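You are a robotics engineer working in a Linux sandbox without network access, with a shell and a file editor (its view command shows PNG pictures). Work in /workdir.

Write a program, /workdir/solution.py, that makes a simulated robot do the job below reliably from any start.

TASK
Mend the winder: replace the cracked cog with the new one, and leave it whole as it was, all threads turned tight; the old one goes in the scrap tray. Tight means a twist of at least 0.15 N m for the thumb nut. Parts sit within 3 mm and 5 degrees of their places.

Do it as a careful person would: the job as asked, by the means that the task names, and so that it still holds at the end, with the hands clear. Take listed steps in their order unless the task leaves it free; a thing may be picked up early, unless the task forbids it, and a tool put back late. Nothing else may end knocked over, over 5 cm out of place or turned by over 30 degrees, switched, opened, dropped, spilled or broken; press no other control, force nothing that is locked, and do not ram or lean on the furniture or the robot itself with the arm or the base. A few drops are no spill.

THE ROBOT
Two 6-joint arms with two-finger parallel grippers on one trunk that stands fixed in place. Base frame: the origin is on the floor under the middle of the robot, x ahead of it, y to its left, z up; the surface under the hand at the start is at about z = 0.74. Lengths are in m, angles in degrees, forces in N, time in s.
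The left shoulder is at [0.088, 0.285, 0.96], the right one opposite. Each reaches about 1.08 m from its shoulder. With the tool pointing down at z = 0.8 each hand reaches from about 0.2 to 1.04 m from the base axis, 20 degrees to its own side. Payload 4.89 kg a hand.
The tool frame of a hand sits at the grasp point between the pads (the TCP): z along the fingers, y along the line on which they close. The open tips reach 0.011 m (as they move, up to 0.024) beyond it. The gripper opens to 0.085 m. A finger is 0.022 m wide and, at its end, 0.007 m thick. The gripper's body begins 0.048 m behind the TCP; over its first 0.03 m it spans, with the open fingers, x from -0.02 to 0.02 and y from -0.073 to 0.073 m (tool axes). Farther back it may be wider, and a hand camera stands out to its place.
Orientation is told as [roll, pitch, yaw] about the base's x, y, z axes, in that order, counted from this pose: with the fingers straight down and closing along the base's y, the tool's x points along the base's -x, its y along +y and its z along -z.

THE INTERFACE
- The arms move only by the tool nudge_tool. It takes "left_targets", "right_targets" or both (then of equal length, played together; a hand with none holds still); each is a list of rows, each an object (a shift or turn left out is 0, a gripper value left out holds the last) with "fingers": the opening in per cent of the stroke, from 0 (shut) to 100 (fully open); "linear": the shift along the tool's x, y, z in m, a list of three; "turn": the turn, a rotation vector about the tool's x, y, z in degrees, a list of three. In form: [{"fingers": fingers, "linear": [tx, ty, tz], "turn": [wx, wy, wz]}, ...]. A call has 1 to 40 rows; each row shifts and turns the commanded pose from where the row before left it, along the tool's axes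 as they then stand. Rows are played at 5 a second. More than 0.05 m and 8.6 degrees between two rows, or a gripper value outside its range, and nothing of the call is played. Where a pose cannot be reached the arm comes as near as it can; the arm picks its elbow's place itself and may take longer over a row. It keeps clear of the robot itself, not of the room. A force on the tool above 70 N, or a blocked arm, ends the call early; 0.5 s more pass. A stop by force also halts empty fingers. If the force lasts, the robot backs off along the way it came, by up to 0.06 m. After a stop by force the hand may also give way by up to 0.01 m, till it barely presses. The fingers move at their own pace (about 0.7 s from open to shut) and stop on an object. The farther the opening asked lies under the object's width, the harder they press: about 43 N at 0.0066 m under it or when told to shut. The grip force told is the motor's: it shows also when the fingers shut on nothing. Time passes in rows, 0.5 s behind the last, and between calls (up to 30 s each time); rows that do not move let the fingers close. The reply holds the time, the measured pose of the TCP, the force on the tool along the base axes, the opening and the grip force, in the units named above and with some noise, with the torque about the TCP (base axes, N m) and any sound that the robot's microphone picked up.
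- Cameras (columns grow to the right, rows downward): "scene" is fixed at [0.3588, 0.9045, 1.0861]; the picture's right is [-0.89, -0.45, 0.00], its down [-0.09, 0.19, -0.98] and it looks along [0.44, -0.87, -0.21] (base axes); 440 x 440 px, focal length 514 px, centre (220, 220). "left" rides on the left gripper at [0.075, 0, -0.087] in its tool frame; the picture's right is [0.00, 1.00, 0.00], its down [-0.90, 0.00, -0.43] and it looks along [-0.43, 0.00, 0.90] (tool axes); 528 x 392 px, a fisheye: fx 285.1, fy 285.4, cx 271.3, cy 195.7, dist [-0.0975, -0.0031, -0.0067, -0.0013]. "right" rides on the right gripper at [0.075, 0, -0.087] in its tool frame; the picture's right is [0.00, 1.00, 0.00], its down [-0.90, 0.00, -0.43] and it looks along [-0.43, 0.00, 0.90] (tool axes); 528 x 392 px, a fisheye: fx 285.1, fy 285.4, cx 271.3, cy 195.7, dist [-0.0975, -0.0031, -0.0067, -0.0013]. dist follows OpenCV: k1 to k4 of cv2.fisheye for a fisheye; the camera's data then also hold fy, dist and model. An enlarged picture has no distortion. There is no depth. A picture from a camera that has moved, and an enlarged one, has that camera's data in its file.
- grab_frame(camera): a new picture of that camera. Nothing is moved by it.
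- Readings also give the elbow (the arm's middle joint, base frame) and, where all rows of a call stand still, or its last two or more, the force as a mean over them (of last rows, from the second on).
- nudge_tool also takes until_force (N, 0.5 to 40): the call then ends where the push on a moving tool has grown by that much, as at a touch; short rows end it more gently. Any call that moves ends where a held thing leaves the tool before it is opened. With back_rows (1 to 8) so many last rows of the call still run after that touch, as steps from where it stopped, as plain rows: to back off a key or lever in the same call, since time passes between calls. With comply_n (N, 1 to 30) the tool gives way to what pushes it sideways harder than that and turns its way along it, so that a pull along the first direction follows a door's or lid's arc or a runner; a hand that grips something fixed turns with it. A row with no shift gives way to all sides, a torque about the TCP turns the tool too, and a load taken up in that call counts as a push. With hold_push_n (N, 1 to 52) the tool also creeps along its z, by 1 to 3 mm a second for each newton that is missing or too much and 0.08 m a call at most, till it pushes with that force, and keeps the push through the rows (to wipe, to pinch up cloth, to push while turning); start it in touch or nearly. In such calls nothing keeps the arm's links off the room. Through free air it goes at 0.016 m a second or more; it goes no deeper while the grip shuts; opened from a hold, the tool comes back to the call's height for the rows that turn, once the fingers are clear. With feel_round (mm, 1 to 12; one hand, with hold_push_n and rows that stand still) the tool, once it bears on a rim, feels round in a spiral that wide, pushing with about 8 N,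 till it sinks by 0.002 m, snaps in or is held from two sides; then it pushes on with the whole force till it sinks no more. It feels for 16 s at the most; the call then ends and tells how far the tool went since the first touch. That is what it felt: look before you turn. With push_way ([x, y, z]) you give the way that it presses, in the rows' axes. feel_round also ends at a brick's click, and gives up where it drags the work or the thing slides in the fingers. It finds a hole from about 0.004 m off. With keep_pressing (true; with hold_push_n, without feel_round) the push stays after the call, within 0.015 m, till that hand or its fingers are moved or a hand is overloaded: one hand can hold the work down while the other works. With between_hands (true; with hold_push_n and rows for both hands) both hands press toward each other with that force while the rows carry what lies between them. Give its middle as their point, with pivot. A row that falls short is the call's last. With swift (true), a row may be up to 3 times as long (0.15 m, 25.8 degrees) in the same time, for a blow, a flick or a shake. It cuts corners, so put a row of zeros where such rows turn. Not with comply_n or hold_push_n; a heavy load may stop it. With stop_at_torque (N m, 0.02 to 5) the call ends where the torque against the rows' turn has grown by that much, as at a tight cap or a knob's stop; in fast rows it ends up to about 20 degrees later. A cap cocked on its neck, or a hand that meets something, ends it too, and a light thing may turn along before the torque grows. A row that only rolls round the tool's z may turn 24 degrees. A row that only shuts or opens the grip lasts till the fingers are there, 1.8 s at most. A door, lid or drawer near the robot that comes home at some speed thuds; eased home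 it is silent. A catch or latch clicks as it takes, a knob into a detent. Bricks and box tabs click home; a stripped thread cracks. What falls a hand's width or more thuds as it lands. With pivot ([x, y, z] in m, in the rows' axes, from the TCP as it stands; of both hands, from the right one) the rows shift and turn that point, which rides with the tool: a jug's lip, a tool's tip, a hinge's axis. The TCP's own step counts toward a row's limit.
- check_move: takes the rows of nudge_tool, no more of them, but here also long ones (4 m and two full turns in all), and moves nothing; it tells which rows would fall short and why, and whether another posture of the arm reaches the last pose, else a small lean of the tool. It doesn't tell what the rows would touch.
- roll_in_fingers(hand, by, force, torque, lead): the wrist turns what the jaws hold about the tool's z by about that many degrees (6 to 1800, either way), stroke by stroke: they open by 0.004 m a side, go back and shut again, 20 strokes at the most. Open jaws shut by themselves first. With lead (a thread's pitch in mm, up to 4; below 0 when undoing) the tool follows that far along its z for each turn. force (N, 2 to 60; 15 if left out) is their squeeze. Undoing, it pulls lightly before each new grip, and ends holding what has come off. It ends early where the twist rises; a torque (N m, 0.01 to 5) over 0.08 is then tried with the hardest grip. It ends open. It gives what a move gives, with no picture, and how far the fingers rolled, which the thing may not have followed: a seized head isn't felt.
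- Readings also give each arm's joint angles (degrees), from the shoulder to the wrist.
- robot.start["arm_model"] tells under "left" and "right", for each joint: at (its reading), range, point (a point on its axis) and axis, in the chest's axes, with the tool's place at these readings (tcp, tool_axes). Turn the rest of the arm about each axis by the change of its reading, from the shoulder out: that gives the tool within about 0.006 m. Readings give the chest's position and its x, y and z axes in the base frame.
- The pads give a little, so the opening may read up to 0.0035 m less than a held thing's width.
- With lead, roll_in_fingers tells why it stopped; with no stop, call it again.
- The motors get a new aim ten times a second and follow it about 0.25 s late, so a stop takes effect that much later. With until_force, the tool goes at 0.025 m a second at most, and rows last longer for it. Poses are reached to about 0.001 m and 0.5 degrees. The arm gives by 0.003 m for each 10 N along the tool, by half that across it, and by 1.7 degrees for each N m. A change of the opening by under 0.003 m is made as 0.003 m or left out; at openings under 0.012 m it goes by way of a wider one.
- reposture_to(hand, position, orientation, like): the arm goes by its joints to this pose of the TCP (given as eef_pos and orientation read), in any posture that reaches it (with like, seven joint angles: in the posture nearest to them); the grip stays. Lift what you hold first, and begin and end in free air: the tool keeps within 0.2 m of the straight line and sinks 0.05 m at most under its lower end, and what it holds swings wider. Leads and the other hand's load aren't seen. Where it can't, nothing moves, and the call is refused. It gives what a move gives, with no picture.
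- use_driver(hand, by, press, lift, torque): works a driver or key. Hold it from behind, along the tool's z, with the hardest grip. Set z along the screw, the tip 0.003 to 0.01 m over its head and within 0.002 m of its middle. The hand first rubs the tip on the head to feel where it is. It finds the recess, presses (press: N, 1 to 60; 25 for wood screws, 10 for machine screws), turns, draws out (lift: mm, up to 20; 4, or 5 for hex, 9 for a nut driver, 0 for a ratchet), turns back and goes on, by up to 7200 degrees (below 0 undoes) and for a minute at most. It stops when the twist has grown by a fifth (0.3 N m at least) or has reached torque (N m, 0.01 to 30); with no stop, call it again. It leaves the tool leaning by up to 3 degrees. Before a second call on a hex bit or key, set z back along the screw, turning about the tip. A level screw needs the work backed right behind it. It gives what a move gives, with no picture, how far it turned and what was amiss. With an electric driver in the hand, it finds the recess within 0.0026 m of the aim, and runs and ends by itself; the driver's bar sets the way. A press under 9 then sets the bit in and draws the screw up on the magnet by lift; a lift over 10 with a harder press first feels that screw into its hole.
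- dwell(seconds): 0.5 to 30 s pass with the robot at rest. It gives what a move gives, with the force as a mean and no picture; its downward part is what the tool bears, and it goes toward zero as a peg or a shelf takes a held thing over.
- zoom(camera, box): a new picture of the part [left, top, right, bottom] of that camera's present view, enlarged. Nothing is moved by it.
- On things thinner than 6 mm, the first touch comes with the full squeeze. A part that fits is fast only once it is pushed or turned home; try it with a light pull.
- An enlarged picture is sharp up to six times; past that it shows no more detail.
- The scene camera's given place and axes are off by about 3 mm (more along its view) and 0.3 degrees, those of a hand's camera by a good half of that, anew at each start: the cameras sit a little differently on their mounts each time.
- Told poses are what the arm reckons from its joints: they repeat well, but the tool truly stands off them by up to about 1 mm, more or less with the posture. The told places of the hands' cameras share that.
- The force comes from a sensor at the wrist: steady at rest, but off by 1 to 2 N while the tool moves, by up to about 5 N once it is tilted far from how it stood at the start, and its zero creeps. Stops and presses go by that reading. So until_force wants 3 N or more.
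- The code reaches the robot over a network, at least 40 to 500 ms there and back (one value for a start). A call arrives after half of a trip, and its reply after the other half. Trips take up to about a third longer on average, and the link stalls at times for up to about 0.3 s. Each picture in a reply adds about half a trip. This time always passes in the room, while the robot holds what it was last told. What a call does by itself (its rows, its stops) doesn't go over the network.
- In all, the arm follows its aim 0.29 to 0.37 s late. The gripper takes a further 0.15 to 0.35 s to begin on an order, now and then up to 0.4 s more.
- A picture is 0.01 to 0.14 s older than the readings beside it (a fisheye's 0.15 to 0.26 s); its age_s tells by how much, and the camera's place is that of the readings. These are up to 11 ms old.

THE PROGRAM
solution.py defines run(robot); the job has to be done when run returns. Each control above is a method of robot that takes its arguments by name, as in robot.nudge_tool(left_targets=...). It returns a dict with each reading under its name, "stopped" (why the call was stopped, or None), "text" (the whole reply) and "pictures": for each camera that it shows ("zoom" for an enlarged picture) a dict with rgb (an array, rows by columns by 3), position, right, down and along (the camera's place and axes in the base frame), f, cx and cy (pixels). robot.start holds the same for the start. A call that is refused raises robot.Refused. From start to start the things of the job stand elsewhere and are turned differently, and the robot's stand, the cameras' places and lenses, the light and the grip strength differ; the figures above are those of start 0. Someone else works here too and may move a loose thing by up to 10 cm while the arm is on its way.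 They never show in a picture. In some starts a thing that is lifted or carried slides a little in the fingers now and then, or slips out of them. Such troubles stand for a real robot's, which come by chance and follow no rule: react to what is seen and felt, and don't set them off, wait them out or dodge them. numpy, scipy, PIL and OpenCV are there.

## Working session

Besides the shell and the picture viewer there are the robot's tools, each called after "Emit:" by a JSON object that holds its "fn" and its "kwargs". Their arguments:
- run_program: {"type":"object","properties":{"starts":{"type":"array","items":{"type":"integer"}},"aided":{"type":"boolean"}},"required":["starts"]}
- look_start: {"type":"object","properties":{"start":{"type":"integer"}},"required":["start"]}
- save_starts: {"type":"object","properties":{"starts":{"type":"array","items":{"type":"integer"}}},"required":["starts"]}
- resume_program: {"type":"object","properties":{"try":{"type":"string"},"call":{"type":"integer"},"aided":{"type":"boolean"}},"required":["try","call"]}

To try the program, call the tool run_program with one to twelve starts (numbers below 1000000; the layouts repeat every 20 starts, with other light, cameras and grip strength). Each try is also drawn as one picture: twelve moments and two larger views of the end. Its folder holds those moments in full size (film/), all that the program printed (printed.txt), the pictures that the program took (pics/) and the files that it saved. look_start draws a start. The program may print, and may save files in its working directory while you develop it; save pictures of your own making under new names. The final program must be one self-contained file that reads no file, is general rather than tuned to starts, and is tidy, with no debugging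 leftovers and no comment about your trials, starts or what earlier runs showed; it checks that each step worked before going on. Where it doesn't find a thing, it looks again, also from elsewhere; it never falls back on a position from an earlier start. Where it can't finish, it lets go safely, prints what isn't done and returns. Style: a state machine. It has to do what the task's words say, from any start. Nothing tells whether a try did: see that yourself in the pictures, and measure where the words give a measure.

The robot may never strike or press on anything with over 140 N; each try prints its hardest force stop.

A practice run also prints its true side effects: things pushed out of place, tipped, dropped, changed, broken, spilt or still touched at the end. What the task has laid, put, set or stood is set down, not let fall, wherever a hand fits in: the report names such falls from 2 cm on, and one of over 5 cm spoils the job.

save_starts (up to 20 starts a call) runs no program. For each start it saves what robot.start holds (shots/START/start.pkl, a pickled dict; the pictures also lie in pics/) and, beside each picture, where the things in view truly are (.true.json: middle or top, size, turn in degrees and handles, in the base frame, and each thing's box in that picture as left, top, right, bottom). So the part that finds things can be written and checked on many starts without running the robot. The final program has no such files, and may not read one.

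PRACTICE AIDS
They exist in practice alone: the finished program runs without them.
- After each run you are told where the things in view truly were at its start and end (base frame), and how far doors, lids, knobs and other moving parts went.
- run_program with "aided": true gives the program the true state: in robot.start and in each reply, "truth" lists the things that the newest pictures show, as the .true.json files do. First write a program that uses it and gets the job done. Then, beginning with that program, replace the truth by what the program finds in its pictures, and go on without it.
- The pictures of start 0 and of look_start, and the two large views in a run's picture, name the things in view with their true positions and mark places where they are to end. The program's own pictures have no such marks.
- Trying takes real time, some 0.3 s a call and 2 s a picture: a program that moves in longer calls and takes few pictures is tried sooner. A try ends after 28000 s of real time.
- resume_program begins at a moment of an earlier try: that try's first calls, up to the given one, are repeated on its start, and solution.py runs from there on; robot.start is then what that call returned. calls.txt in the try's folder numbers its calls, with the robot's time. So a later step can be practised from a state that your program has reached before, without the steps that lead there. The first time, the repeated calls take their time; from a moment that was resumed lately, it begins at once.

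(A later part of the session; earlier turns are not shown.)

```bash
cd /workdir; cat dev/src/c_vision.py dev/src/d_search.py
```

```text
# ---------------------------------------------------------------- pictures

HUES = {"teal": (172, 36, 0.22), "red": (6, 14, 0.42), "orange": (27, 10, 0.5), "yellow": (46, 12, 0.2),
        "tan": (36, 10, 0.18)}  # middle and half width of the hue, least saturation
ALIKE = {"yellow": ["tan"], "tan": ["yellow", "orange", "cream"], "white": ["cream"], "cream": ["white"]}


class View:
    """One picture with its camera and the gripper that shows in it."""

    def __init__(self, picture, mount=np.eye(4), gripper=None):
        self.rgb = np.ascontiguousarray(picture["rgb"])
        self.told = np.eye(4)
        self.told[:3] = np.array([picture[key] for key in ("right", "down", "along", "position")]).T
        self.told[:3, :3] = Rotation.from_matrix(self.told[:3, :3]).as_matrix()
        self.T = self.told @ mount
        self.focal = np.array([picture["f"], picture.get("fy", picture["f"])])
        self.centre = np.array([picture["cx"], picture["cy"]]) - 0.5
        self.dist = picture["dist"] if picture.get("model") == "fisheye" else None
        self.gripper = gripper
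        self._slopes, self._hsv = {}, None

    @property
    def eye(self):
        return self.T[:3, 3]

    def bend(self, angle):
        return angle * np.polyval([*self.dist[::-1], 1], angle * angle)

    def project(self, points, T=None):
        p = apply(inverse(self.T if T is None else T), points)
        if self.dist is None:
            return self.centre + self.focal * p[..., :2] / np.maximum(p[..., 2:], 1e-6)
        r = norm(p[..., :2]) + 1e-12
        angle = np.minimum(np.arctan2(r, p[..., 2]), 1.3)
        return self.centre + self.focal * p[..., :2] * (self.bend(angle) / r)[..., None]

    def rays(self, pixels):
        p = (np.asarray(pixels, float) - self.centre) / self.focal
        if self.dist is not None:
            angles = np.linspace(0, 1.3, 400)
            r = norm(p) + 1e-12
            p = p * (np.tan(np.interp(r, self.bend(angles), angles)) / r)[..., None]
        return unit(np.concatenate([p, np.ones_like(p[..., :1])], -1) @ self.T[:3, :3].T)

    def on_level(self, pixels, z):
        rays = self.rays(pixels)
        return self.eye + rays * ((z - self.eye[2]) / np.minimum(rays[..., 2], -0.02))[..., None]

    def sees(self, points, bodies=(), border=3):
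        """Which points lie in the picture and are hidden neither by a body nor by the gripper."""
        uv = self.project(points)
        seen = ((uv > border) & (uv < np.array(self.rgb.shape[1::-1]) - 1 - border)).all(-1)
        seen &= unit(points - self.eye) @ self.T[:3, 2] > 0.55
        for body in [*bodies, self.gripper]:
            if body is not None and seen.any():
                seen[seen] = ~body.hides(points[seen], self.eye)
        return seen

    def pixel_size(self, point):
        return norm(point - self.eye) / self.focal[0]

    def slopes(self, blur):
        """Products of the colour gradients (xx, xy, yy) at this blur, in units of the grain."""
        blur = round(max(blur, 1.0) * 2) / 2
        if blur not in self._slopes:
            log = np.log(cv2.GaussianBlur(self.rgb.astype(np.float32), (0, 0), blur) + 25)
            colour = log - 0.4 * log.mean(2, keepdims=True)
            dx, dy = (cv2.Scharr(colour, -1, i, 1 - i) * blur / 32 for i in (1, 0))
            products = np.dstack([(a * b).sum(2) for a, b in ((dx, dx), (dx, dy), (dy, dy))])
            grain = np.quantile(products[::3, ::3, 0] + products[::3, ::3, 2], 0.4)
            self._slopes[blur] = products / (2.5 * grain + 0.006 ** 2)
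        return self._slopes[blur]

    def edge_strength(self, uv, normal, blur):
        """How strong an edge with this normal is at these pixels; about 1 is the faintest that counts."""
        xx, xy, yy = np.moveaxis(sample(self.slopes(blur), uv), -1, 0)
        nx, ny = normal[..., 0], normal[..., 1]
        across = xx * nx * nx + 2 * xy * nx * ny + yy * ny * ny
        return np.sqrt(np.maximum(across - 2 * (xx + yy - across), 0))

    def silhouette(self, bodies):
        """The pixels that these bodies cover."""
        mask = np.zeros(self.rgb.shape[:2], np.uint8)
        for body in bodies:
            for skin in body.shape.skins:
                points = apply(body.T, skin)
                uv = self.project(points[unit(points - self.eye) @ self.T[:3, 2] > 0.3])
                if len(uv) > 2:
                    cv2.fillConvexPoly(mask, cv2.convexHull(np.round(uv).astype(np.int32)), 1)
        return cv2.dilate(mask, np.ones((5, 5))) > 0

    def colours(self):
        """Hue, saturation and brightness relative to the table's colour, and the pixels that are of use."""
        if self._hsv is None:
            rgb = cv2.GaussianBlur(self.rgb.astype(np.float32), (0, 0), 0.8) + 1
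            rays = self.rays(np.dstack(np.meshgrid(np.arange(rgb.shape[1]), np.arange(rgb.shape[0]))))
            usable = (rays @ self.T[:3, 2] > 0.58) & (rays[..., 2] < -0.3) & ~self.silhouette([self.gripper])
            pixels = rgb[usable]
            pixels = pixels[pixels.max(1) > np.quantile(pixels.max(1), 0.25)]
            saturation = 1 - pixels.min(1) / pixels.max(1)
            white = np.median(pixels[saturation < np.quantile(saturation, 0.7)], axis=0)
            self._hsv = *cv2.split(cv2.cvtColor(rgb / white, cv2.COLOR_RGB2HSV)), usable
        return self._hsv

    def lustre(self, pale, scene):
        """How much brighter each pixel is than the lit table round it, or than the gear."""
        table, gear = pale & ~self.silhouette(scene), pale & self.silhouette([b for b in scene if b.shape is GEAR])
        blue = cv2.GaussianBlur(self.rgb[..., 2].astype(np.float32), (0, 0), 1.0) + 1
        sums = cv2.GaussianBlur(np.dstack([blue * table, table])[::4, ::4], (0, 0), 4) + 1e-4
        level = np.where(table[::4, ::4], blue[::4, ::4], sums[..., 0] / sums[..., 1])
        level = cv2.morphologyEx(np.clip(level, 1, 255).astype(np.uint8), cv2.MORPH_CLOSE, np.ones((9, 9)))
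        level = cv2.resize(cv2.medianBlur(level, 19).astype(np.float32), blue.shape[::-1])
        if gear.any():
            level[gear] = np.quantile(blue[gear], 0.6)
        return blue / level

    def likeness(self, colour, scene):
        """For each pixel, from -1 to 1, whether it has this colour; 0 where a known thing could be the cause."""
        if colour == "print":
            return np.maximum(self.likeness("teal", scene), 0)
        hue, saturation, value, usable = self.colours()
        if colour in HUES:
            middle, width, least = HUES[colour]
            like = np.minimum((width - abs(wrap(hue - middle))) / 3, (saturation - least) / 0.08)
            like = np.minimum(like, (value - 0.12) / 0.08)
            if colour == "yellow":
                like = np.where(value > 1.1, np.maximum(like, 0), like)
        elif colour == "black":
            like = np.minimum((0.52 - value) / 0.12, (0.42 - saturation) / 0.1)
        else:
            like = np.minimum((0.3 - saturation) / 0.08, (value - 0.7) / 0.15)
            brighter = np.clip((self.lustre(usable & (like > 0), scene) - 1.1) / 0.06, -1, 1)
            like = np.minimum(like, 0.4 + 0.6 * brighter if colour == "white" else 0.4 + 0.3 * brighter)
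        like = np.clip(like, -0.6, 1).astype(np.float32)
        if colour == "yellow":
            like = np.where(self.silhouette([b for b in scene if b.shape is COVER]), like * (saturation > 0.3), like)
        doubles = [body for body in scene if set(body.shape.colours) & {"paper", colour, *ALIKE.get(colour, ())}]
        return np.where(self.silhouette(doubles), np.minimum(like, 0), like) * usable


def sample(image, uv):
    """The image's values at these pixels."""
    flat = uv.reshape(-1, 2).astype(np.float32)
    grid = np.resize(flat, (len(flat) // 1024 + 1, 1024, 2))
    values = cv2.remap(image, grid, None, cv2.INTER_LINEAR)
    return values.reshape(-1, *image.shape[2:])[:len(flat)].reshape(*uv.shape[:-1], *image.shape[2:])


# ---------------------------------------------------------------- fitting shapes to edges

def visible_edges(view, bodies, scene, most=700):
    """Points on the bodies' edges that the view should show, with their normals in the picture."""
    points, along = [], []
    for body in bodies:
        rows = body.shape.edges(apply(inverse(body.T), view.eye))
        points.append(apply(body.T, rows[:, :3]))
        along.append(rows[:, 3:] @ body.T[:3, :3].T)
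    points, along = np.vstack(points), np.vstack(along)
    seen = view.sees(points, [*bodies, *(body for body in scene if body not in bodies)])
    seen &= abs((unit(points - view.eye) * along).sum(1)) < 0.97
    keep = np.flatnonzero(seen)[::int(seen.sum() / most) + 1]
    points, along = points[keep], along[keep]
    tangent = unit(view.project(points + 0.1 * MM * along) - view.project(points))
    return points, tangent[:, ::-1] * [1, -1]


def match_edges(view, points, normals, reach):
    """For each point, the offset (pixels) and the weight of the best edge within reach (pixels)."""
    steps = np.linspace(-1.25, 1.25, 31) * reach
    uv = view.project(points)[:, None] + steps[:, None] * normals[:, None]
    strength = view.edge_strength(uv, normals[:, None], min(reach / 4, 2.5))
    before, here, after = strength[:, :-2], strength[:, 1:-1], strength[:, 2:]
    peaks = (here >= before) & (here > after) & (here > 1)
    merit = peaks * here / (here + 3) * np.exp(-(steps[1:-1] / reach) ** 2)
    best = (np.arange(len(points)), merit.argmax(1))
    bend = np.minimum(before[best] - 2 * here[best] + after[best], -1e-6)
    offset = steps[1:-1][best[1]] + np.clip((before[best] - after[best]) / (2 * bend), -1, 1) * (steps[1] - steps[0])
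    return offset, peaks[best] * here[best] / (here[best] + 3)


def move_bodies(bodies, motion, centre):
    for body in bodies:
        body.T = shifted(turned(body.T, motion[3:], centre), motion[:3] * MM)


def sweep(views, bodies, scene, span, yaws=(0,)):
    """Move the bodies, level and by up to span, to where their edges suit the pictures best."""
    centre = bodies[0].position.copy()
    step = max(span / 14, 0.4 * MM, 0.8 * min(view.pixel_size(centre) for view in views))
    axis = np.arange(-np.ceil(span / step), np.ceil(span / step) + 1) * step
    shifts = np.stack(np.meshgrid(axis, axis, [0]), -1).reshape(-1, 3)
    merit = np.zeros((len(yaws), len(shifts)))
    for view in views:
        points, normals = visible_edges(view, bodies, scene, most=350)
        for i, yaw in enumerate(yaws if len(points) else ()):
            spun = apply(turned(np.eye(4), yaw * UP, centre), points)
            strength = view.edge_strength(view.project(spun + shifts[:, None]), normals,
                                          0.55 * step / view.pixel_size(centre))
            merit[i] += (strength / (strength + 4)).sum(1)
    i, j = np.unravel_index(merit.argmax(), merit.shape)
    move_bodies(bodies, np.array([*shifts[j] / MM, 0, 0, yaws[i]]), centre)


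def fit(views, bodies, scene, freedom, axes=np.eye(3), reaches=(1.6, 1.2, 0.9, 0.7, 0.5, 0.5), mount=None):
    """Move the bodies as one till their edges lie on those in the pictures.

    `freedom` tells how far they may be off, in mm and degrees along and about `axes`.  With
    `mount` (the same for the camera) the views' cameras are corrected as well.  Returns the
    share of the edges that the pictures show.
    """
    spread = np.concatenate([freedom, np.zeros(6) if mount is None else mount]) + 1e-6
    total, share = np.zeros(12), 0.0
    to_base = np.kron(np.eye(2), axes)
    centre = bodies[0].middle
    for reach in reaches:
        normal, gradient = np.diag(spread ** -2.0), -total / spread ** 2
        shown = count = 0
        for view in views:
            points, normals = visible_edges(view, bodies, scene)
            if len(points) < 8:
                continue
            size = view.pixel_size(centre) / MM
            window = max(reach / size, 1.5 + reach)
            offset, weight = match_edges(view, points, normals, window)
            shown += np.sum((weight > 0) & (abs(offset) < max(0.35 / size, 0.9)))
            count += len(points)
            uv, columns = view.project(points), []
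            for k, small in enumerate(0.01 * np.eye(12)):
                if spread[k] < 1e-5:
                    moved = uv
                elif k < 6:
                    motion = to_base @ small[:6]
                    moved = view.project(apply(shifted(turned(np.eye(4), motion[3:], centre), motion[:3] * MM), points))
                else:
                    moved = view.project(points, view.T @ pose(small[6:9] * MM, small[9:]))
                columns.append(((moved - uv) * normals).sum(1) / 0.01)
            slope = np.array(columns).T
            weight = weight / (1 + (2 * offset / window) ** 2) ** 2 / max(0.35 / size, 1.0) ** 2
            normal += slope.T @ (slope * weight[:, None])
            gradient += slope.T @ (offset * weight)
        step = np.linalg.solve(normal, gradient)
        total += step
        move_bodies(bodies, to_base @ step[:6], centre)
        for view in views:
            view.T = view.T @ pose(step[6:9] * MM, step[9:])
        share = shown / max(count, 30)
    return share


def fit_mount(pairs, bodies):
    """Fit the bodies and the camera's mount together to pairs of pictures taken from several sides."""
    rows, places, start = [], [], bodies[0].T
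    for pair in pairs:
        carry(bodies, start)
        sweep(pair, bodies, bodies, 9 * MM, (-0.7, 0, 0.7))
        fit(pair, bodies, bodies, [3, 3, 2, 0, 0, 1], reaches=(2, 1.5, 1.2, 1, 0.8))
        rows.append(np.hstack([np.eye(3)[:, :2], -pair[0].T[:3, :3]]))
        places.append(bodies[0].position - TABLE_Z * UP)
    x, y, *offset = np.linalg.lstsq(np.vstack(rows), np.concatenate(places), rcond=None)[0]
    carry(bodies, upright((x, y, TABLE_Z), yaw_of(bodies[0].T)))
    views = [view for pair in pairs for view in pair]
    for view in views:
        view.T = view.T @ pose(offset)
    return fit(views, bodies, bodies, [3, 3, 0, 0, 0, 1], reaches=(2, 1.6, 1.3, 1, 0.8, 0.6, 0.5, 0.5),
               mount=[2, 2, 3, 0.3, 0.3, 0.3])


# ---------------------------------------------------------------- searching by colour

class Template:
    """Colour swatches and outline of some bodies, by which to rate many poses of them at once."""

    def __init__(self, bodies, views, scene, table):
        self.shape, self.views, self.table = bodies[0].shape, views, table
        self.random = np.random.default_rng(0)
        rows, names = [], []
        for body in bodies:
            shape, T = body.shape, inverse(bodies[0].T) @ body.T
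            keep = (shape.colours != "") & (shape.colours != "paper")
            for other in bodies:
                if other is not body:
                    keep &= ~other.hides(body.points, bodies[0].middle + UP)
            rows.append(np.hstack([apply(T, shape.points[keep]), shape.normals(shape.points[keep]) @ T[:3, :3].T]))
            names += list(shape.colours[keep])
        keep = self.random.permutation(len(names))[:260]
        self.swatches, self.names = np.vstack(rows)[keep], np.array(names)[keep]
        self.sizes = {name: np.sqrt(sum(np.sum(body.shape.colours == name) * body.shape.step ** 2 / 7
                                        for body in bodies))
                      for name in sorted(set(names)) if names.count(name) > len(names) / 6}
        others = [body for body in scene if body not in bodies]
        self.maps = [{name: view.likeness(name, others) for name in set(names)} for view in views]
        self.outline = None
        if self.shape in (COVER, LEAFLET):
            edges = self.shape.edges(UP)
            edges = edges[edges[:, 2] > edges[:, 2].max() - 0.2 * MM]
            self.outline = edges[::len(edges) // 150]

    def rate(self, poses, blur=1.5 * MM):
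        """About 1 for a pose that suits the pictures, 0 for one out of sight and less for a wrong one."""
        turn, shift = poses[:, :3, :3].transpose(0, 2, 1), poses[:, None, :3, 3]
        points, normals = self.swatches[:, :3] @ turn + shift, self.swatches[:, 3:] @ turn
        merit = np.zeros(len(poses))
        for view, maps in zip(self.views, self.maps):
            facing, uv = np.maximum((unit(view.eye - points) * normals).sum(-1), 0), view.project(points)
            for name, likeness in maps.items():
                mine = self.names == name
                merit += (facing[:, mine] * sample(likeness, uv[:, mine])).sum(1) / (0.25 * len(mine))
            if self.outline is not None:
                line = self.outline[:, :3] @ turn + shift
                uv = view.project(line)
                normal = unit(view.project(line + MM * self.outline[:, 3:] @ turn) - uv)[..., ::-1] * [1, -1]
                strength = view.edge_strength(uv, normal, blur / view.pixel_size(poses[0, :3, 3]))
                merit += 3 * (strength / (strength + 4) * (sample(view.colours()[3] * 1.0, uv) > 0.5)).mean(1)
        return merit / len(self.views)

    def patches(self, colour):
        """Eye and ray to each of those patches of a colour whose size suits best."""
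        found = []
        for view, maps in zip(self.views, self.maps):
            mask = cv2.morphologyEx((maps[colour] > 0.3).astype(np.uint8), cv2.MORPH_OPEN, np.ones((3, 3)))
            mask = cv2.morphologyEx(mask, cv2.MORPH_CLOSE, np.ones((5, 5)))
            _, _, stats, centres = cv2.connectedComponentsWithStats(mask)
            for area, centre in zip(stats[1:, cv2.CC_STAT_AREA], centres[1:]):
                place = view.on_level(centre, TABLE_Z + 0.02)
                misfit = abs(np.log(np.sqrt(area) * view.pixel_size(place) / self.sizes[colour]))
                if misfit < 1.3 and self.table[Terrain.cells(place)]:
                    found.append((misfit, view.eye, view.rays(centre)))
        return [entry[1:] for entry in sorted(found, key=lambda entry: entry[0])[:4 + 2 * len(self.views)]]

    def seeds(self, turns, floors):
        """Poses with these rotations and at these heights that put the body on the patches."""
        poses, origins = [], floors - (turns[:, 2] @ self.shape.points.T).min(1)
        for colour in self.sizes:
            mine = self.swatches[self.names == colour, :3]
            for eye, ray in self.patches(colour):
                marks = self.random.choice(mine, len(turns))
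                marks[::2] = mine.mean(0)
                marks = np.einsum("nij,nj->ni", turns, marks)
                some = np.tile(np.eye(4), (len(turns), 1, 1))
                some[:, :3, :3] = turns
                some[:, :3, 3] = eye + np.outer((origins + marks[:, 2] - eye[2]) / ray[2], ray) - marks
                poses += list(some)
        return np.reshape(poses, (-1, 4, 4))

    def distinct(self, poses, merits, most):
        """The best of the poses that differ from each other."""
        shape = self.shape
        marks = shape.middle + shape.radius / 2 * np.array([[0, 0, 1], [0, 0, -1], [0, shape.period > 90, 0]])
        order = np.argsort(-merits)[:40 * most]
        places, keep = marks @ poses[order, :3, :3].transpose(0, 2, 1) + poses[order, None, :3, 3], []
        for i, place in enumerate(places):
            if len(keep) < most and (norm(places[keep] - place).max(1) > min(shape.radius / 3, 0.012)).all():
                keep.append(i)
        return poses[order[keep]]

    def climb(self, poses, wander, most):
        """Improve the poses by ever smaller random steps (mm, degrees); returns the best distinct ones."""
        if not len(poses):
            return []
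        middle = self.shape.middle
        merits = np.concatenate([self.rate(poses[i:i + 1000], 4 * MM) for i in range(0, len(poses), 1000)])
        poses = self.distinct(poses, merits, 3 * most)
        for scale in np.geomspace(1, 0.12, 14):
            steps = self.random.normal(size=(len(poses) * 40, 6)) * wander * scale
            steps[::40] = 0
            tried = np.repeat(poses, 40, axis=0)
            centres = tried[:, :3, :3] @ middle + tried[:, :3, 3] + steps[:, :3] * MM
            tried[:, :3, :3] = Rotation.from_rotvec(steps[:, 3:], degrees=True).as_matrix() @ tried[:, :3, :3]
            tried[:, :3, 3] = centres - tried[:, :3, :3] @ middle
            merits = self.rate(tried, (1 + 3 * scale) * MM).reshape(-1, 40)
            poses = tried[np.arange(len(poses)) * 40 + merits.argmax(1)]
        poses = self.distinct(poses, merits.max(1), most)
        return list(poses[self.rate(poses) > 0.08])

    def standing(self):
        """Poses at which the pictures may show the bodies standing on the table, the likeliest first."""
        turns = Rotation.from_rotvec(np.outer(np.linspace(0, 2 * np.pi, 300), UP)).as_matrix()
        reach = self.shape.radius / MM / 6
        return self.climb(self.seeds(turns, TABLE_Z), [reach, reach, 0, 0, 0, 8], 3)

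    def leaning(self):
        """The same for the leaflet on its stand."""
        turns = np.array([(upright((0, 0, 0), yaw) @ LEAFLET_LEAN)[:3, :3] for yaw in np.linspace(-30, 30, 600)])
        return self.climb(self.seeds(turns, TABLE_Z + 3 * MM), [12, 12, 0, 0, 0, 4], 3)

    def fallen(self, rests, near=None):
        """The same for a part that has fallen, on the table or the winder, roughly into one of these rotations."""
        random, count, shape = self.random, 700, self.shape
        leans = Rotation.from_rotvec(random.normal(size=(count, 3)) * random.choice([0, 0.15, 0.5], (count, 1)))
        yaws = Rotation.from_rotvec(np.outer(random.uniform(0, 2 * np.pi, count), UP))
        turns = (yaws * leans * rests[random.integers(len(rests), size=count)]).as_matrix()
        seeds = self.seeds(turns, TABLE_Z + random.choice([0, 0, 0, 22, 22, 34, 45, 60], count) * MM)
        if near is not None:
            seeds = seeds[norm(seeds[:, :3, :3] @ shape.middle + seeds[:, :3, 3] - near) < shape.radius + 0.02]
        return self.climb(seeds, 3 * [min(shape.radius / MM / 4, 10)] + 3 * [min(0.7 / shape.radius, 25)], 6)
```

```bash
cd /workdir; cat dev/src/e_arm.py dev/src/f_bench.py
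```

```text
# ---------------------------------------------------------------- the arms

def lean_and_yaw(T):
    """A tool's orientation: its lean from straight down (about x and y) and its yaw, in degrees."""
    lean = unit(np.cross(-UP, T[:3, 2])) * (180 - tilt_of(T))
    return np.append(lean[:2], yaw_of(pose(turn=-lean) @ T))


def tool_path(A, B, step, turn_step):
    """Poses after A up to B, along which the wrist does not wind up."""
    a, b = (np.concatenate([T[:3, 3], lean_and_yaw(T)]) for T in (A, B))
    change = b - a
    count = int(max(norm(change[:3]) / step, (norm(change[3:5]) + abs(change[5])) / turn_step) + 0.999)
    return [pose(c[:3], (*c[3:5], 0)) @ hand_down((0, 0, 0), c[5]) for c in np.linspace(a, b, max(count, 1) + 1)[1:]]


class Chain:
    """The joints of an arm, to tell where it can put the tool."""

    def __init__(self, start, side):
        model = {key: np.array(value) for key, value in start["arm_model"][side].items()}
        moving = model["range"][:, 1] > model["range"][:, 0]
        chest, tool = pose(start["chest position"]), pose(model["tcp"])
        chest[:3, :3], tool[:3, :3] = np.transpose(start["chest axes"]), model["tool_axes"].T
        self.limits = model["range"][moving] - model["at"][moving, None] + [14, -14]
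        self.points, self.axes = apply(chest, model["point"][moving]), model["axis"][moving] @ chest[:3, :3].T
        self.tool = chest @ tool

    def forward(self, turns):
        T, points, axes = np.eye(4), [], []
        for turn, point, axis in zip(turns, self.points, self.axes):
            points.append(apply(T, point))
            axes.append(T[:3, :3] @ axis)
            T = T @ turned(np.eye(4), turn * axis, point)
        return T @ self.tool, np.array(points), np.array(axes)

    def links(self, goal):
        """Points along the forearm and wrist with the tool at the goal, or None if that is out of reach."""
        turns = np.zeros(len(self.points))
        for target in tool_path(self.tool, goal, 0.1, 25) + 7 * [goal]:
            T, points, axes = self.forward(turns)
            error = np.concatenate([target[:3, 3] - T[:3, 3], 0.2 * np.radians(turn_between(T, target))])
            slope = np.hstack([np.cross(axes, T[:3, 3] - points), 0.2 * axes])
            turns += np.clip(np.degrees(np.linalg.solve(slope @ slope.T + 2e-4 * np.eye(6), slope @ error)), -30, 30)
        if norm(error) < 2 * MM and ((self.limits[:, 0] < turns) & (turns < self.limits[:, 1])).all():
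            return segments(points[2:5], 0.03)[:, :3]
        return None


class Arm:
    """An arm with its gripper and camera.  `aim` is the pose that its rows go on from."""

    def __init__(self, robot, side):
        self.robot, self.side = robot, side
        self.read(robot.start)
        self.aim = self.tool
        self.chain = Chain(robot.start, side)
        self.lens = View(robot.start["pictures"][side])
        self.camera = inverse(self.tool) @ self.lens.told
        self.mount = np.eye(4)
        self.held = self.in_hand = self.grip_width = None

    def read(self, reply):
        keys = "eef_pos", "orientation", "force", "moment", "grip_width"
        position, orientation, self.force, self.moment, self.opening = (reply[f"{self.side}_{key}"] for key in keys)
        self.force, self.moment = np.array(self.force), np.array(self.moment)
        self.tool = pose(position, Rotation.from_euler("xyz", orientation, degrees=True).as_rotvec(degrees=True))
        self.tool = self.tool @ hand_down((0, 0, 0))
        self.stopped, self.text = reply["stopped"], reply["text"]

    def play(self, rows, **options):
        """Play the rows; tells whether they ran to their end."""
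        for first in range(0, len(rows), 40):
            self.read(self.robot.nudge_tool(**{f"{self.side}_targets": rows[first:first + 40]}, **options))
            if self.stopped:
                self.aim = self.tool
            if self.held:
                self.held.T = self.tool @ self.in_hand
                if self.opening < self.grip_width - 4 * MM or "left the tool" in self.text:
                    raise Dropped(f"the {self.held.name} slipped out of the fingers")
            if self.stopped:
                return False
        return True

    def rows(self, path, step, turn_step=8.0):
        """The rows that take the aim along a path."""
        rows = []
        for goal in path:
            for target in tool_path(self.aim, goal, step, turn_step):
                change = inverse(self.aim) @ target
                linear, turn = change[:3, 3].round(4), turn_between(np.eye(4), change).round(1)
                rows.append({"linear": linear.tolist(), "turn": turn.tolist()})
                self.aim = self.aim @ pose(linear, turn)
        return rows

    def move(self, path, step=0.02, opening=None):
        """Move through free air and come to rest."""
        rows = self.rows(path, step) + [{}]
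        if opening is not None:
            rows[0]["fingers"] = self.per_cent(opening)
        if not self.play(rows):
            raise Trouble(f"the {self.side} arm was stopped on its way")
        self.aim = blend(self.aim, self.tool, 0.5)

    def settle(self, goal):
        """Move to a pose nearby and take out what the arm is off."""
        for _ in range(4):
            self.move([goal], step=0.01)
            if norm(self.tool[:3, 3] - goal[:3, 3]) < 0.5 * MM:
                break

    def probe(self, goal, force, step=2 * MM):
        """Move to the goal unless the tool meets this force; tells whether it got there."""
        return self.play(self.rows([goal], step, 2.0), until_force=force)

    def along(self, distance):
        """The aim, shifted in the direction in which the fingers point."""
        return self.aim @ pose(distance * UP)

    def roll(self, yaw, advance, opening, step=22.5, **options):
        """Set the fingers, then turn about the upright tool's z to this yaw while going along it."""
        angle = yaw_of(self.aim) - yaw
        count = int(abs(angle) / step + 0.95) or 1
        turn, depths = round(angle / count, 1), np.linspace(0, advance, count + 1).round(4)
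        self.aim = self.aim @ pose(depths[-1] * UP, count * turn * UP)
        rows = [{"linear": [0, 0, depth], "turn": [0, 0, float(turn)]} for depth in np.diff(depths).round(4).tolist()]
        return self.play([{"fingers": self.per_cent(opening)}] + rows, **options)

    def tug(self):
        """Pull lightly; tells whether what the fingers are shut on is held fast."""
        start = shifted(self.aim, (self.tool - self.aim)[2, 3] * UP)
        self.play(self.rows([shifted(start, 3 * MM * UP)], MM) + [{}])
        fast = self.tool[2, 3] - start[2, 3] < 1.7 * MM
        if fast:
            self.play(self.rows([start], 3 * MM))
        return fast

    def rest(self):
        """Stand still so that force and moment are read as means."""
        self.play([{}] * 3)

    @staticmethod
    def per_cent(opening):
        return min(round(float(opening) / 0.00085), 100)

    def set_fingers(self, opening):
        self.held = None
        self.play([{"fingers": self.per_cent(opening)}])

    def grips(self, pinch):
        return abs(self.opening - pinch.width * MM) < 4 * MM

    def hold(self, part, in_hand):
        self.held, self.in_hand, self.grip_width = part, in_hand, self.opening

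    def look(self, point=None, size=None):
        """A wide picture, or an enlarged one of what lies within `size` of a point."""
        if point is None:
            picture = self.robot.grab_frame(camera=self.side)["pictures"][self.side]
        else:
            self.lens.T = self.tool @ self.camera @ self.mount
            half = int(np.clip(size / self.lens.pixel_size(point), 33, 150))
            most = np.array(self.lens.rgb.shape[1::-1]) - half
            u, v = np.clip(self.lens.project(point), half, most).astype(int).tolist()
            picture = self.robot.zoom(camera=self.side, box=[u - half, v - half, u + half, v + half])["pictures"]["zoom"]
        return View(picture, self.mount, Body("gripper", gripper_shape(round(self.opening, 3), False), self.tool))

    def close_up(self, body):
        return self.look(body.middle, min(body.shape.radius + 0.018, 0.1))

    def route(self, goal, scene):
        """Poses from the aim to the goal or above it that clear the scene; a load is kept low."""
        clearance = 0.011 if self.held else 0.03
        terrain = Terrain([body for body in scene if body is not self.held], clearance + 2 * MM)
        points = gripper_shape(round(float(self.opening), 2) if self.held else 0.06).points
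        if self.held:
            points = np.vstack([points, apply(self.in_hand, self.held.shape.points)])
        path = [self.aim] + tool_path(self.aim, goal, clearance + 4 * MM, 8)
        line = np.array([T[2, 3] for T in path])
        floor = line + [terrain.depth(apply(T, points)) + clearance for T in path]
        floor[[0, -1]] = np.maximum(floor, line)[[0, -1]]
        steps = np.arange(len(path))
        heights = (floor - 0.025 * np.maximum(abs(steps[:, None] - steps) - 1, 0)).max(1)
        if not self.held:
            heights = np.maximum(heights, line)
        return [shifted(T, (height - z) * UP) for T, height, z in zip(path, heights, line)]

    def travel(self, goal, scene, opening=None, land=True):
        """Go over the scene to the goal, or without `land` only as far down as is safe for anything."""
        self.move(self.route(goal, scene) + land * [goal], 0.02 if self.held else 0.045, opening)

    def reaches(self, goal, scene):
        """Whether the arm can put the tool there with its links clear of the scene."""
        links = self.chain.links(goal)
        return links is not None and links[:, 2].min() > TABLE_Z + 0.08 and all(
            body.distance(links).min() > 0.07 for body in scene if body is not self.held)


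# ---------------------------------------------------------------- what stands on the table

SHOWN_WIDE, SHOWN_CLOSE = 0.3, 0.45  # share of a thing's edges that pictures must show for it to count as seen
STEEPEST = 56  # degrees by which the tool may lean


@dataclass
class Grasp:
    pinch: Pinch
    T: np.ndarray  # the tool in the part's frame
    upright: bool  # the tool points along the part's z, so that the part can be fitted this way
    play: float = 20  # mm by which the open fingers are wider than the part

    @property
    def opening(self):
        return (self.pinch.width + self.play) * MM

    @property
    def point(self):
        return np.array(self.pinch.point) * MM


def grasps(part, yaw):
    """The ways to take a part as it lies, the best first."""
    axis, found = part.T[:3, 2], []
    for rank, pinch in enumerate(part.kind.pinches):
        if pinch.along_x:
            sides = [part.T[:3, 0]]
        elif 20 < tilt_of(part.T) < 160:
            sides = [unit(np.cross(UP, axis))]
        else:
            sides = [unit(np.cross(axis, upright((0, 0, 0), angle)[:3, 0])) for angle in range(0, 180, 30)]
        slants = [0] if part.seated else [0, 25, -25, 40, -40, 47, -47, 55, -55]
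        for side, sign, slant, share in product(sides, (1, -1), slants, (1, 0.65, 0.35)):
            T = pose(apply(part.T, np.array(pinch.point) * MM))
            T[:3, :3] = np.column_stack([np.cross(axis, sign * side), sign * side, -axis])
            T = T @ pose(turn=(0, slant, 0)) @ pose((share * pinch.depth * MM - finger_tip(pinch.width * MM)) * UP)
            *lean, tool_yaw = lean_and_yaw(T)
            if norm(lean) < STEEPEST and abs(tool_yaw) < 140:
                cost = 30 * rank + 60 * bool(slant) + abs(slant) + norm(lean) + abs(tool_yaw - yaw) / 6 - 60 * share
                straight = rank == 0 and slant == 0 and share > 0.5
                found += [(cost + 40 * (play < 20), Grasp(pinch, inverse(part.T) @ T, straight, play)) for play in (20, 8)]
    return [grasp for _, grasp in sorted(found, key=lambda entry: entry[0])]


class Bench:
    """The things on the table, as far as they are known."""

    def __init__(self):
        self.base, self.gear = Body("winder", BASE), Body("gear", GEAR, pose((0, GEAR_Y * MM, 24 * MM)))
        self.tray, self.leaflet = Body("tray", TRAY), Body("leaflet", LEAFLET)
        self.parts = {part.name: part for part in (
            Part("crank", CRANKS, GEAR_Y, 55), Part("core", CORES, COG_Y, 54),
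            Part("left nut", NUTS, STUD_Y, 45), Part("right nut", NUTS, -STUD_Y, 45), Part("cover", COVERS, 0, 36),
            Part("old cog", OLD_COGS, COG_Y, 24), Part("new cog", NEW_COGS, COG_Y, 24, seated=False))}
        self.scene = []
        self.inland = np.zeros(Terrain.SIZE, np.float32)  # how far each place is from the table's edge and from clutter
        self.inland[50:350, 15:515] = 1

    @property
    def winder(self):
        return [self.base, self.gear] + [part for part in self.parts.values() if part.seated]

    def others(self, *bodies):
        return [body for body in self.scene if body not in bodies]

    def seat(self, part):
        return self.base.T @ part.seat

    def note_seat(self, part):
        """Keep the turn at which the crank and the cog's teeth sit, to put them back as they were."""
        if part.kind in (CRANKS, OLD_COGS):
            twin = self.parts["new cog"] if part.kind is OLD_COGS else part
            twin.seat = part.seat = part.seat @ pose(turn=yaw_of(inverse(self.seat(part)) @ part.T) * UP)

    def in_place(self, part):
        off = inverse(self.seat(part)) @ part.T
        return norm(off[:3, 3]) < 2 * MM and (part.shape.period < 360 or abs(yaw_of(off)) < 3.5)

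    def in_tray(self, part):
        place = apply(inverse(self.tray.T), part.middle)
        return abs(place[:2]).max() < 0.042 and place[2] < 0.028

    def plausible(self, bodies):
        """Whether the bodies rest on something and do not pass through other things."""
        points = bodies[0].points
        gaps = np.min([points[:, 2] - TABLE_Z] + [body.distance(points) for body in self.others(*bodies)], axis=0)
        return gaps.min() < 4 * MM and np.mean(gaps < -3 * MM) < 0.1

    # ------------------------------------------------------------ seeing

    def template(self, bodies, views):
        return Template(bodies, views, self.scene, cv2.dilate(self.inland, np.ones((11, 11))) > 0)

    def adopt(self, bodies, tries, least, before):
        """Put the bodies at the best plausible one of these (share, pose) pairs; tells whether there is one."""
        for share, T in sorted(tries, key=lambda entry: -entry[0]):
            carry(bodies, T)
            if share > least and self.plausible(bodies):
                self.scene = self.others(*bodies) + bodies
                return True
        carry(bodies, before)
        return False

    def find(self, bodies, views):
        """Look for large bodies that stand on the table; tells whether the wide pictures show them."""
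        scene, before, tries = self.others(*bodies), bodies[0].T, []
        template = self.template(bodies, views)
        for T in template.leaning() if bodies[0] is self.leaflet else template.standing():
            carry(bodies, T)
            sweep(views, bodies, scene, 8 * MM)
            tries.append((fit(views, bodies, scene, [8, 8, 0, 0, 0, 5], reaches=(6, 4, 3, 2, 1.5)), bodies[0].T))
        return self.adopt(bodies, tries, SHOWN_WIDE, before)

    def spots(self, part, views):
        """Places at which the wide pictures may show a part, the likeliest first."""
        template, spots = self.template([part], views), []
        poses = template.fallen(part.resting_turns()) + template.standing()
        for T in sorted(poses, key=lambda T: -template.rate(T[None])[0]):
            middle = apply(T, part.shape.middle)
            if all(norm(middle - spot) > part.shape.radius for spot in spots) and middle[2] > TABLE_Z - 0.02:
                spots.append(middle)
        return spots

    def guesses(self, part, spot, views):
        """Poses from which to fit a part that is thought to lie at a spot."""
        poses = self.template([part], views).fallen(part.resting_turns(), spot)
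        middle = apply(poses[0], part.shape.middle) if poses else spot
        if part.kind is COVERS:
            poses += [T @ pose(turn=180 * UP) for T in poses]
        for rest, yaw in product(part.resting_turns().as_rotvec(degrees=True), range(0, 360, 24)):
            T = upright((0, 0, 0), yaw) @ pose(turn=rest)
            if part.kind is not COVERS and (part.shape.period == 360 or yaw < 50 or 20 < tilt_of(T) < 160):
                poses.append(shifted(T, middle - apply(T, part.shape.middle)))
        return poses + [self.seat(part)] * int(norm(apply(self.seat(part), part.shape.middle) - spot) < 0.03)

    def identify(self, part, spot, wide, close):
        """Find how a part lies near a spot, from pictures taken from several sides; tells whether they show it."""
        scene, before, tries = self.others(part), part.T, []
        for T in self.guesses(part, spot, wide):
            part.T = T
            sweep(close, [part], scene, 5 * MM)
            tries.append((fit(close, [part], scene, [3, 3, 3, 8, 8, 8], reaches=(4, 3, 2, 1.4)), part.T))
        rough, tries = sorted(tries, key=lambda entry: -entry[0])[:4], []
        for (_, T), spin in product(rough, (0, 5, -5) if part.shape.period == 15 else (0,)):
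            part.T = T @ pose(turn=spin * UP)
            tries.append((fit(close, [part], scene, [2, 2, 2, 5, 5, 5], reaches=(2, 1.6, 1.2, 0.9, 0.7, 0.5)), part.T))
        if not self.adopt([part], tries, SHOWN_CLOSE, before):
            return False
        off = inverse(self.seat(part)) @ part.T
        part.seated = norm(off[:2, 3]) < 3 * MM and off[2, 3] < part.kind.rise * MM and tilt_of(off) < 4
        if part.seated:
            part.T = self.seat(part) @ upright(off[2, 3] * (off[2, 3] > 1.5 * MM) * UP, yaw_of(off))
        elif tilt_of(part.T) < 4 and part.position[2] < TABLE_Z + 2.5 * MM:
            part.T = upright((*part.position[:2], TABLE_Z), yaw_of(part.T))
        return True

    def map_table(self, views):
        """Find the places that show neither bare table nor a known thing."""
        cells = np.dstack(np.mgrid[:Terrain.SIZE[0], :Terrain.SIZE[1]]) * Terrain.CELL + Terrain.CORNER
        places, votes = np.dstack([cells, np.full(Terrain.SIZE, TABLE_Z)]), 0
        for view in views:
            _, saturation, value, usable = view.colours()
            vote = np.where((saturation < 0.33) & (value > 0.3), 1, -1) * (usable & ~view.silhouette(self.scene))
            votes = votes + sample(vote.astype(np.float32), view.project(places))
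        marked = cv2.morphologyEx((votes < 0).astype(np.uint8), cv2.MORPH_OPEN, np.ones((9, 9)))
        self.inland = cv2.distanceTransform((1 - marked) * (self.inland > 0), cv2.DIST_L2, 5) * Terrain.CELL

    def missing(self, view, arm):
        """The things within a wide picture that neither it nor a close look shows in their places."""
        missing = []
        for bodies in [self.winder] + [[body] for body in self.others(*self.winder, self.leaflet)]:
            if view.sees(bodies[0].middle[None], self.others(*bodies), border=40)[0]:
                before = bodies[0].T
                share = fit([view], bodies, self.scene, [2, 2, 0, 0, 0, 1], reaches=(3, 2, 1.5))
                carry(bodies, before)
                if share < SHOWN_WIDE + 0.1 and not self.measure(bodies, [arm.close_up(bodies[0])]):
                    missing.append(bodies)
        return missing

    def measure(self, bodies, views, span=5 * MM):
        """Refine the place of bodies from close pictures; tells whether these show them."""
        before, period, yaws = bodies[0].T, bodies[0].shape.period, [0]
        if len(bodies) == 1 and period and tilt_of(before) < 20:
            yaws = np.arange(-7.5, 7, 2.5) if period == 15 else [-3, 0, 3]
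        sweep(views, bodies, self.scene, span, yaws)
        share = fit(views, bodies, self.scene, [2, 2, 0, 0, 0, 3 * (period > 0 or tilt_of(before) > 20)])
        seen = share > (SHOWN_WIDE if bodies[0] is self.tray else SHOWN_CLOSE)
        if not seen:
            carry(bodies, before)
        return seen

    def measure_grip(self, arm, grasp, views):
        """Find how the held part sits in the fingers, where it may have slid; tells whether the pictures show it."""
        part, axes, tries = arm.held, arm.tool[:3, :3], []
        believed, spin = part.T, 3 * bool(part.shape.period)
        for swing, drop in ((0, 0), (-5, 1), (5, 1), (-11, 1.5), (11, 1.5), (0, 4)):
            part.T = shifted(turned(believed, swing * axes[:, 1], apply(believed, grasp.point)), -drop * MM * UP)
            freedom = [2, 0.5, 0.1 if swing else 2, 0.4, 4, spin] if drop else [1.5, 0.5, 0.1, 0.3, 0.4, spin]
            sweep(views, [part], self.scene, 3 * MM)
            tries.append((fit(views, [part], self.scene, freedom, axes) - 0.035 * drop, part.T))
            if tries[0][0] > 0.93:
                break
        share, T = max(tries, key=lambda entry: entry[0])
        part.T = T if share > SHOWN_CLOSE else believed
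        arm.in_hand = inverse(arm.tool) @ part.T
        return share > SHOWN_CLOSE

    # ------------------------------------------------------------ choosing grasps and places

    def has_room(self, part, T, grasp, tool):
        """Whether the fingers at the tool pose can open and draw back from the part at T without touching."""
        around = np.vstack([body.points for body in self.others(part)])
        around, own = around[norm(around - tool[:3, 3]) < 0.33], apply(T, part.shape.points)
        for opening, back in ((grasp.pinch.width * MM, 0), *product([grasp.opening], (0, 0.015, 0.04))):
            gripper = Body("gripper", gripper_shape(round(opening, 3)), tool @ pose(-back * UP))
            if (gripper.points[:, 2].min() < TABLE_Z + 0.8 * MM or gripper.distance(around).min(initial=1) < MM
                    or gripper.distance(own).min() < (MM if opening == grasp.opening else -2 * MM)):
                return False
        return True

    def grasp(self, arm, part, upright_only):
        """The best way in which this arm can take the part, or None."""
        for grasp in grasps(part, -90 if part.seated and part.kind is NUTS else part.kind.yaw):
            tool = part.T @ grasp.T
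            if (grasp.upright or not upright_only) and self.has_room(part, part.T, grasp, tool) and all(
                    arm.reaches(T, self.others(part)) for T in (tool, shifted(tool, 0.08 * UP))):
                return grasp
        return None

    def stances(self, arm):
        """Upright orientations for the held part, each with the yaw that the wrist has to make for it."""
        spun = [upright((0, 0, 0), yaw_of(arm.held.T) + yaw) for yaw in range(0, 360, 30)]
        yaws = [lean_and_yaw(T @ inverse(arm.in_hand))[2] for T in spun]
        return [(abs(yaw - lean_and_yaw(arm.aim)[2]), T) for T, yaw in zip(spun, yaws) if abs(yaw) < 140]

    def can_stand(self, arm, grasp, T):
        tool = T @ inverse(arm.in_hand)
        return self.has_room(arm.held, T, grasp, tool) and all(
            arm.reaches(shifted(tool, lift * UP), self.scene) for lift in (0, 0.08))

    def tray_place(self, arm, grasp):
        """The pose in which this arm can stand the held part in the tray, or None."""
        stances = sorted(self.stances(arm), key=lambda entry: entry[0])[:5]
        places = (shifted(T, apply(self.tray.T, 4 * MM * UP)) for _, T in stances)
        return next((T for T in places if self.can_stand(arm, grasp, T)), None)

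    def free_place(self, arm, grasp, wish, taker):
        """A pose on the bare table near `wish` for the held part, where the arm `taker` can get it; or None."""
        part, stances = arm.held, self.stances(arm)
        terrain, footprint = Terrain(self.others(part), 0.036), part.shape.points[::5] * [1, 1, 0]
        grid = product(np.arange(-0.18, 0.07, 0.015), np.arange(-0.45, 0.45, 0.015), [0])
        spots = apply(self.base.T, np.array(list(grid)))
        costs = norm((spots - wish)[:, :2]) + 3 * np.maximum(0.1 - self.inland[Terrain.cells(spots)], 0)
        costs = costs[:, None] + [0.001 * effort for effort, _ in stances]
        for spot, stance in zip(*np.unravel_index(np.argsort(costs, axis=None), costs.shape)):
            T = shifted(stances[stance][1], spots[spot])
            points = apply(T, footprint)
            if (terrain.depth(points) < MM and self.inland[Terrain.cells(points)].min() > 0.03
                    and taker.reaches(hand_down(spots[spot] + 0.13 * UP), []) and self.can_stand(arm, grasp, T)):
                return T
        return None
```

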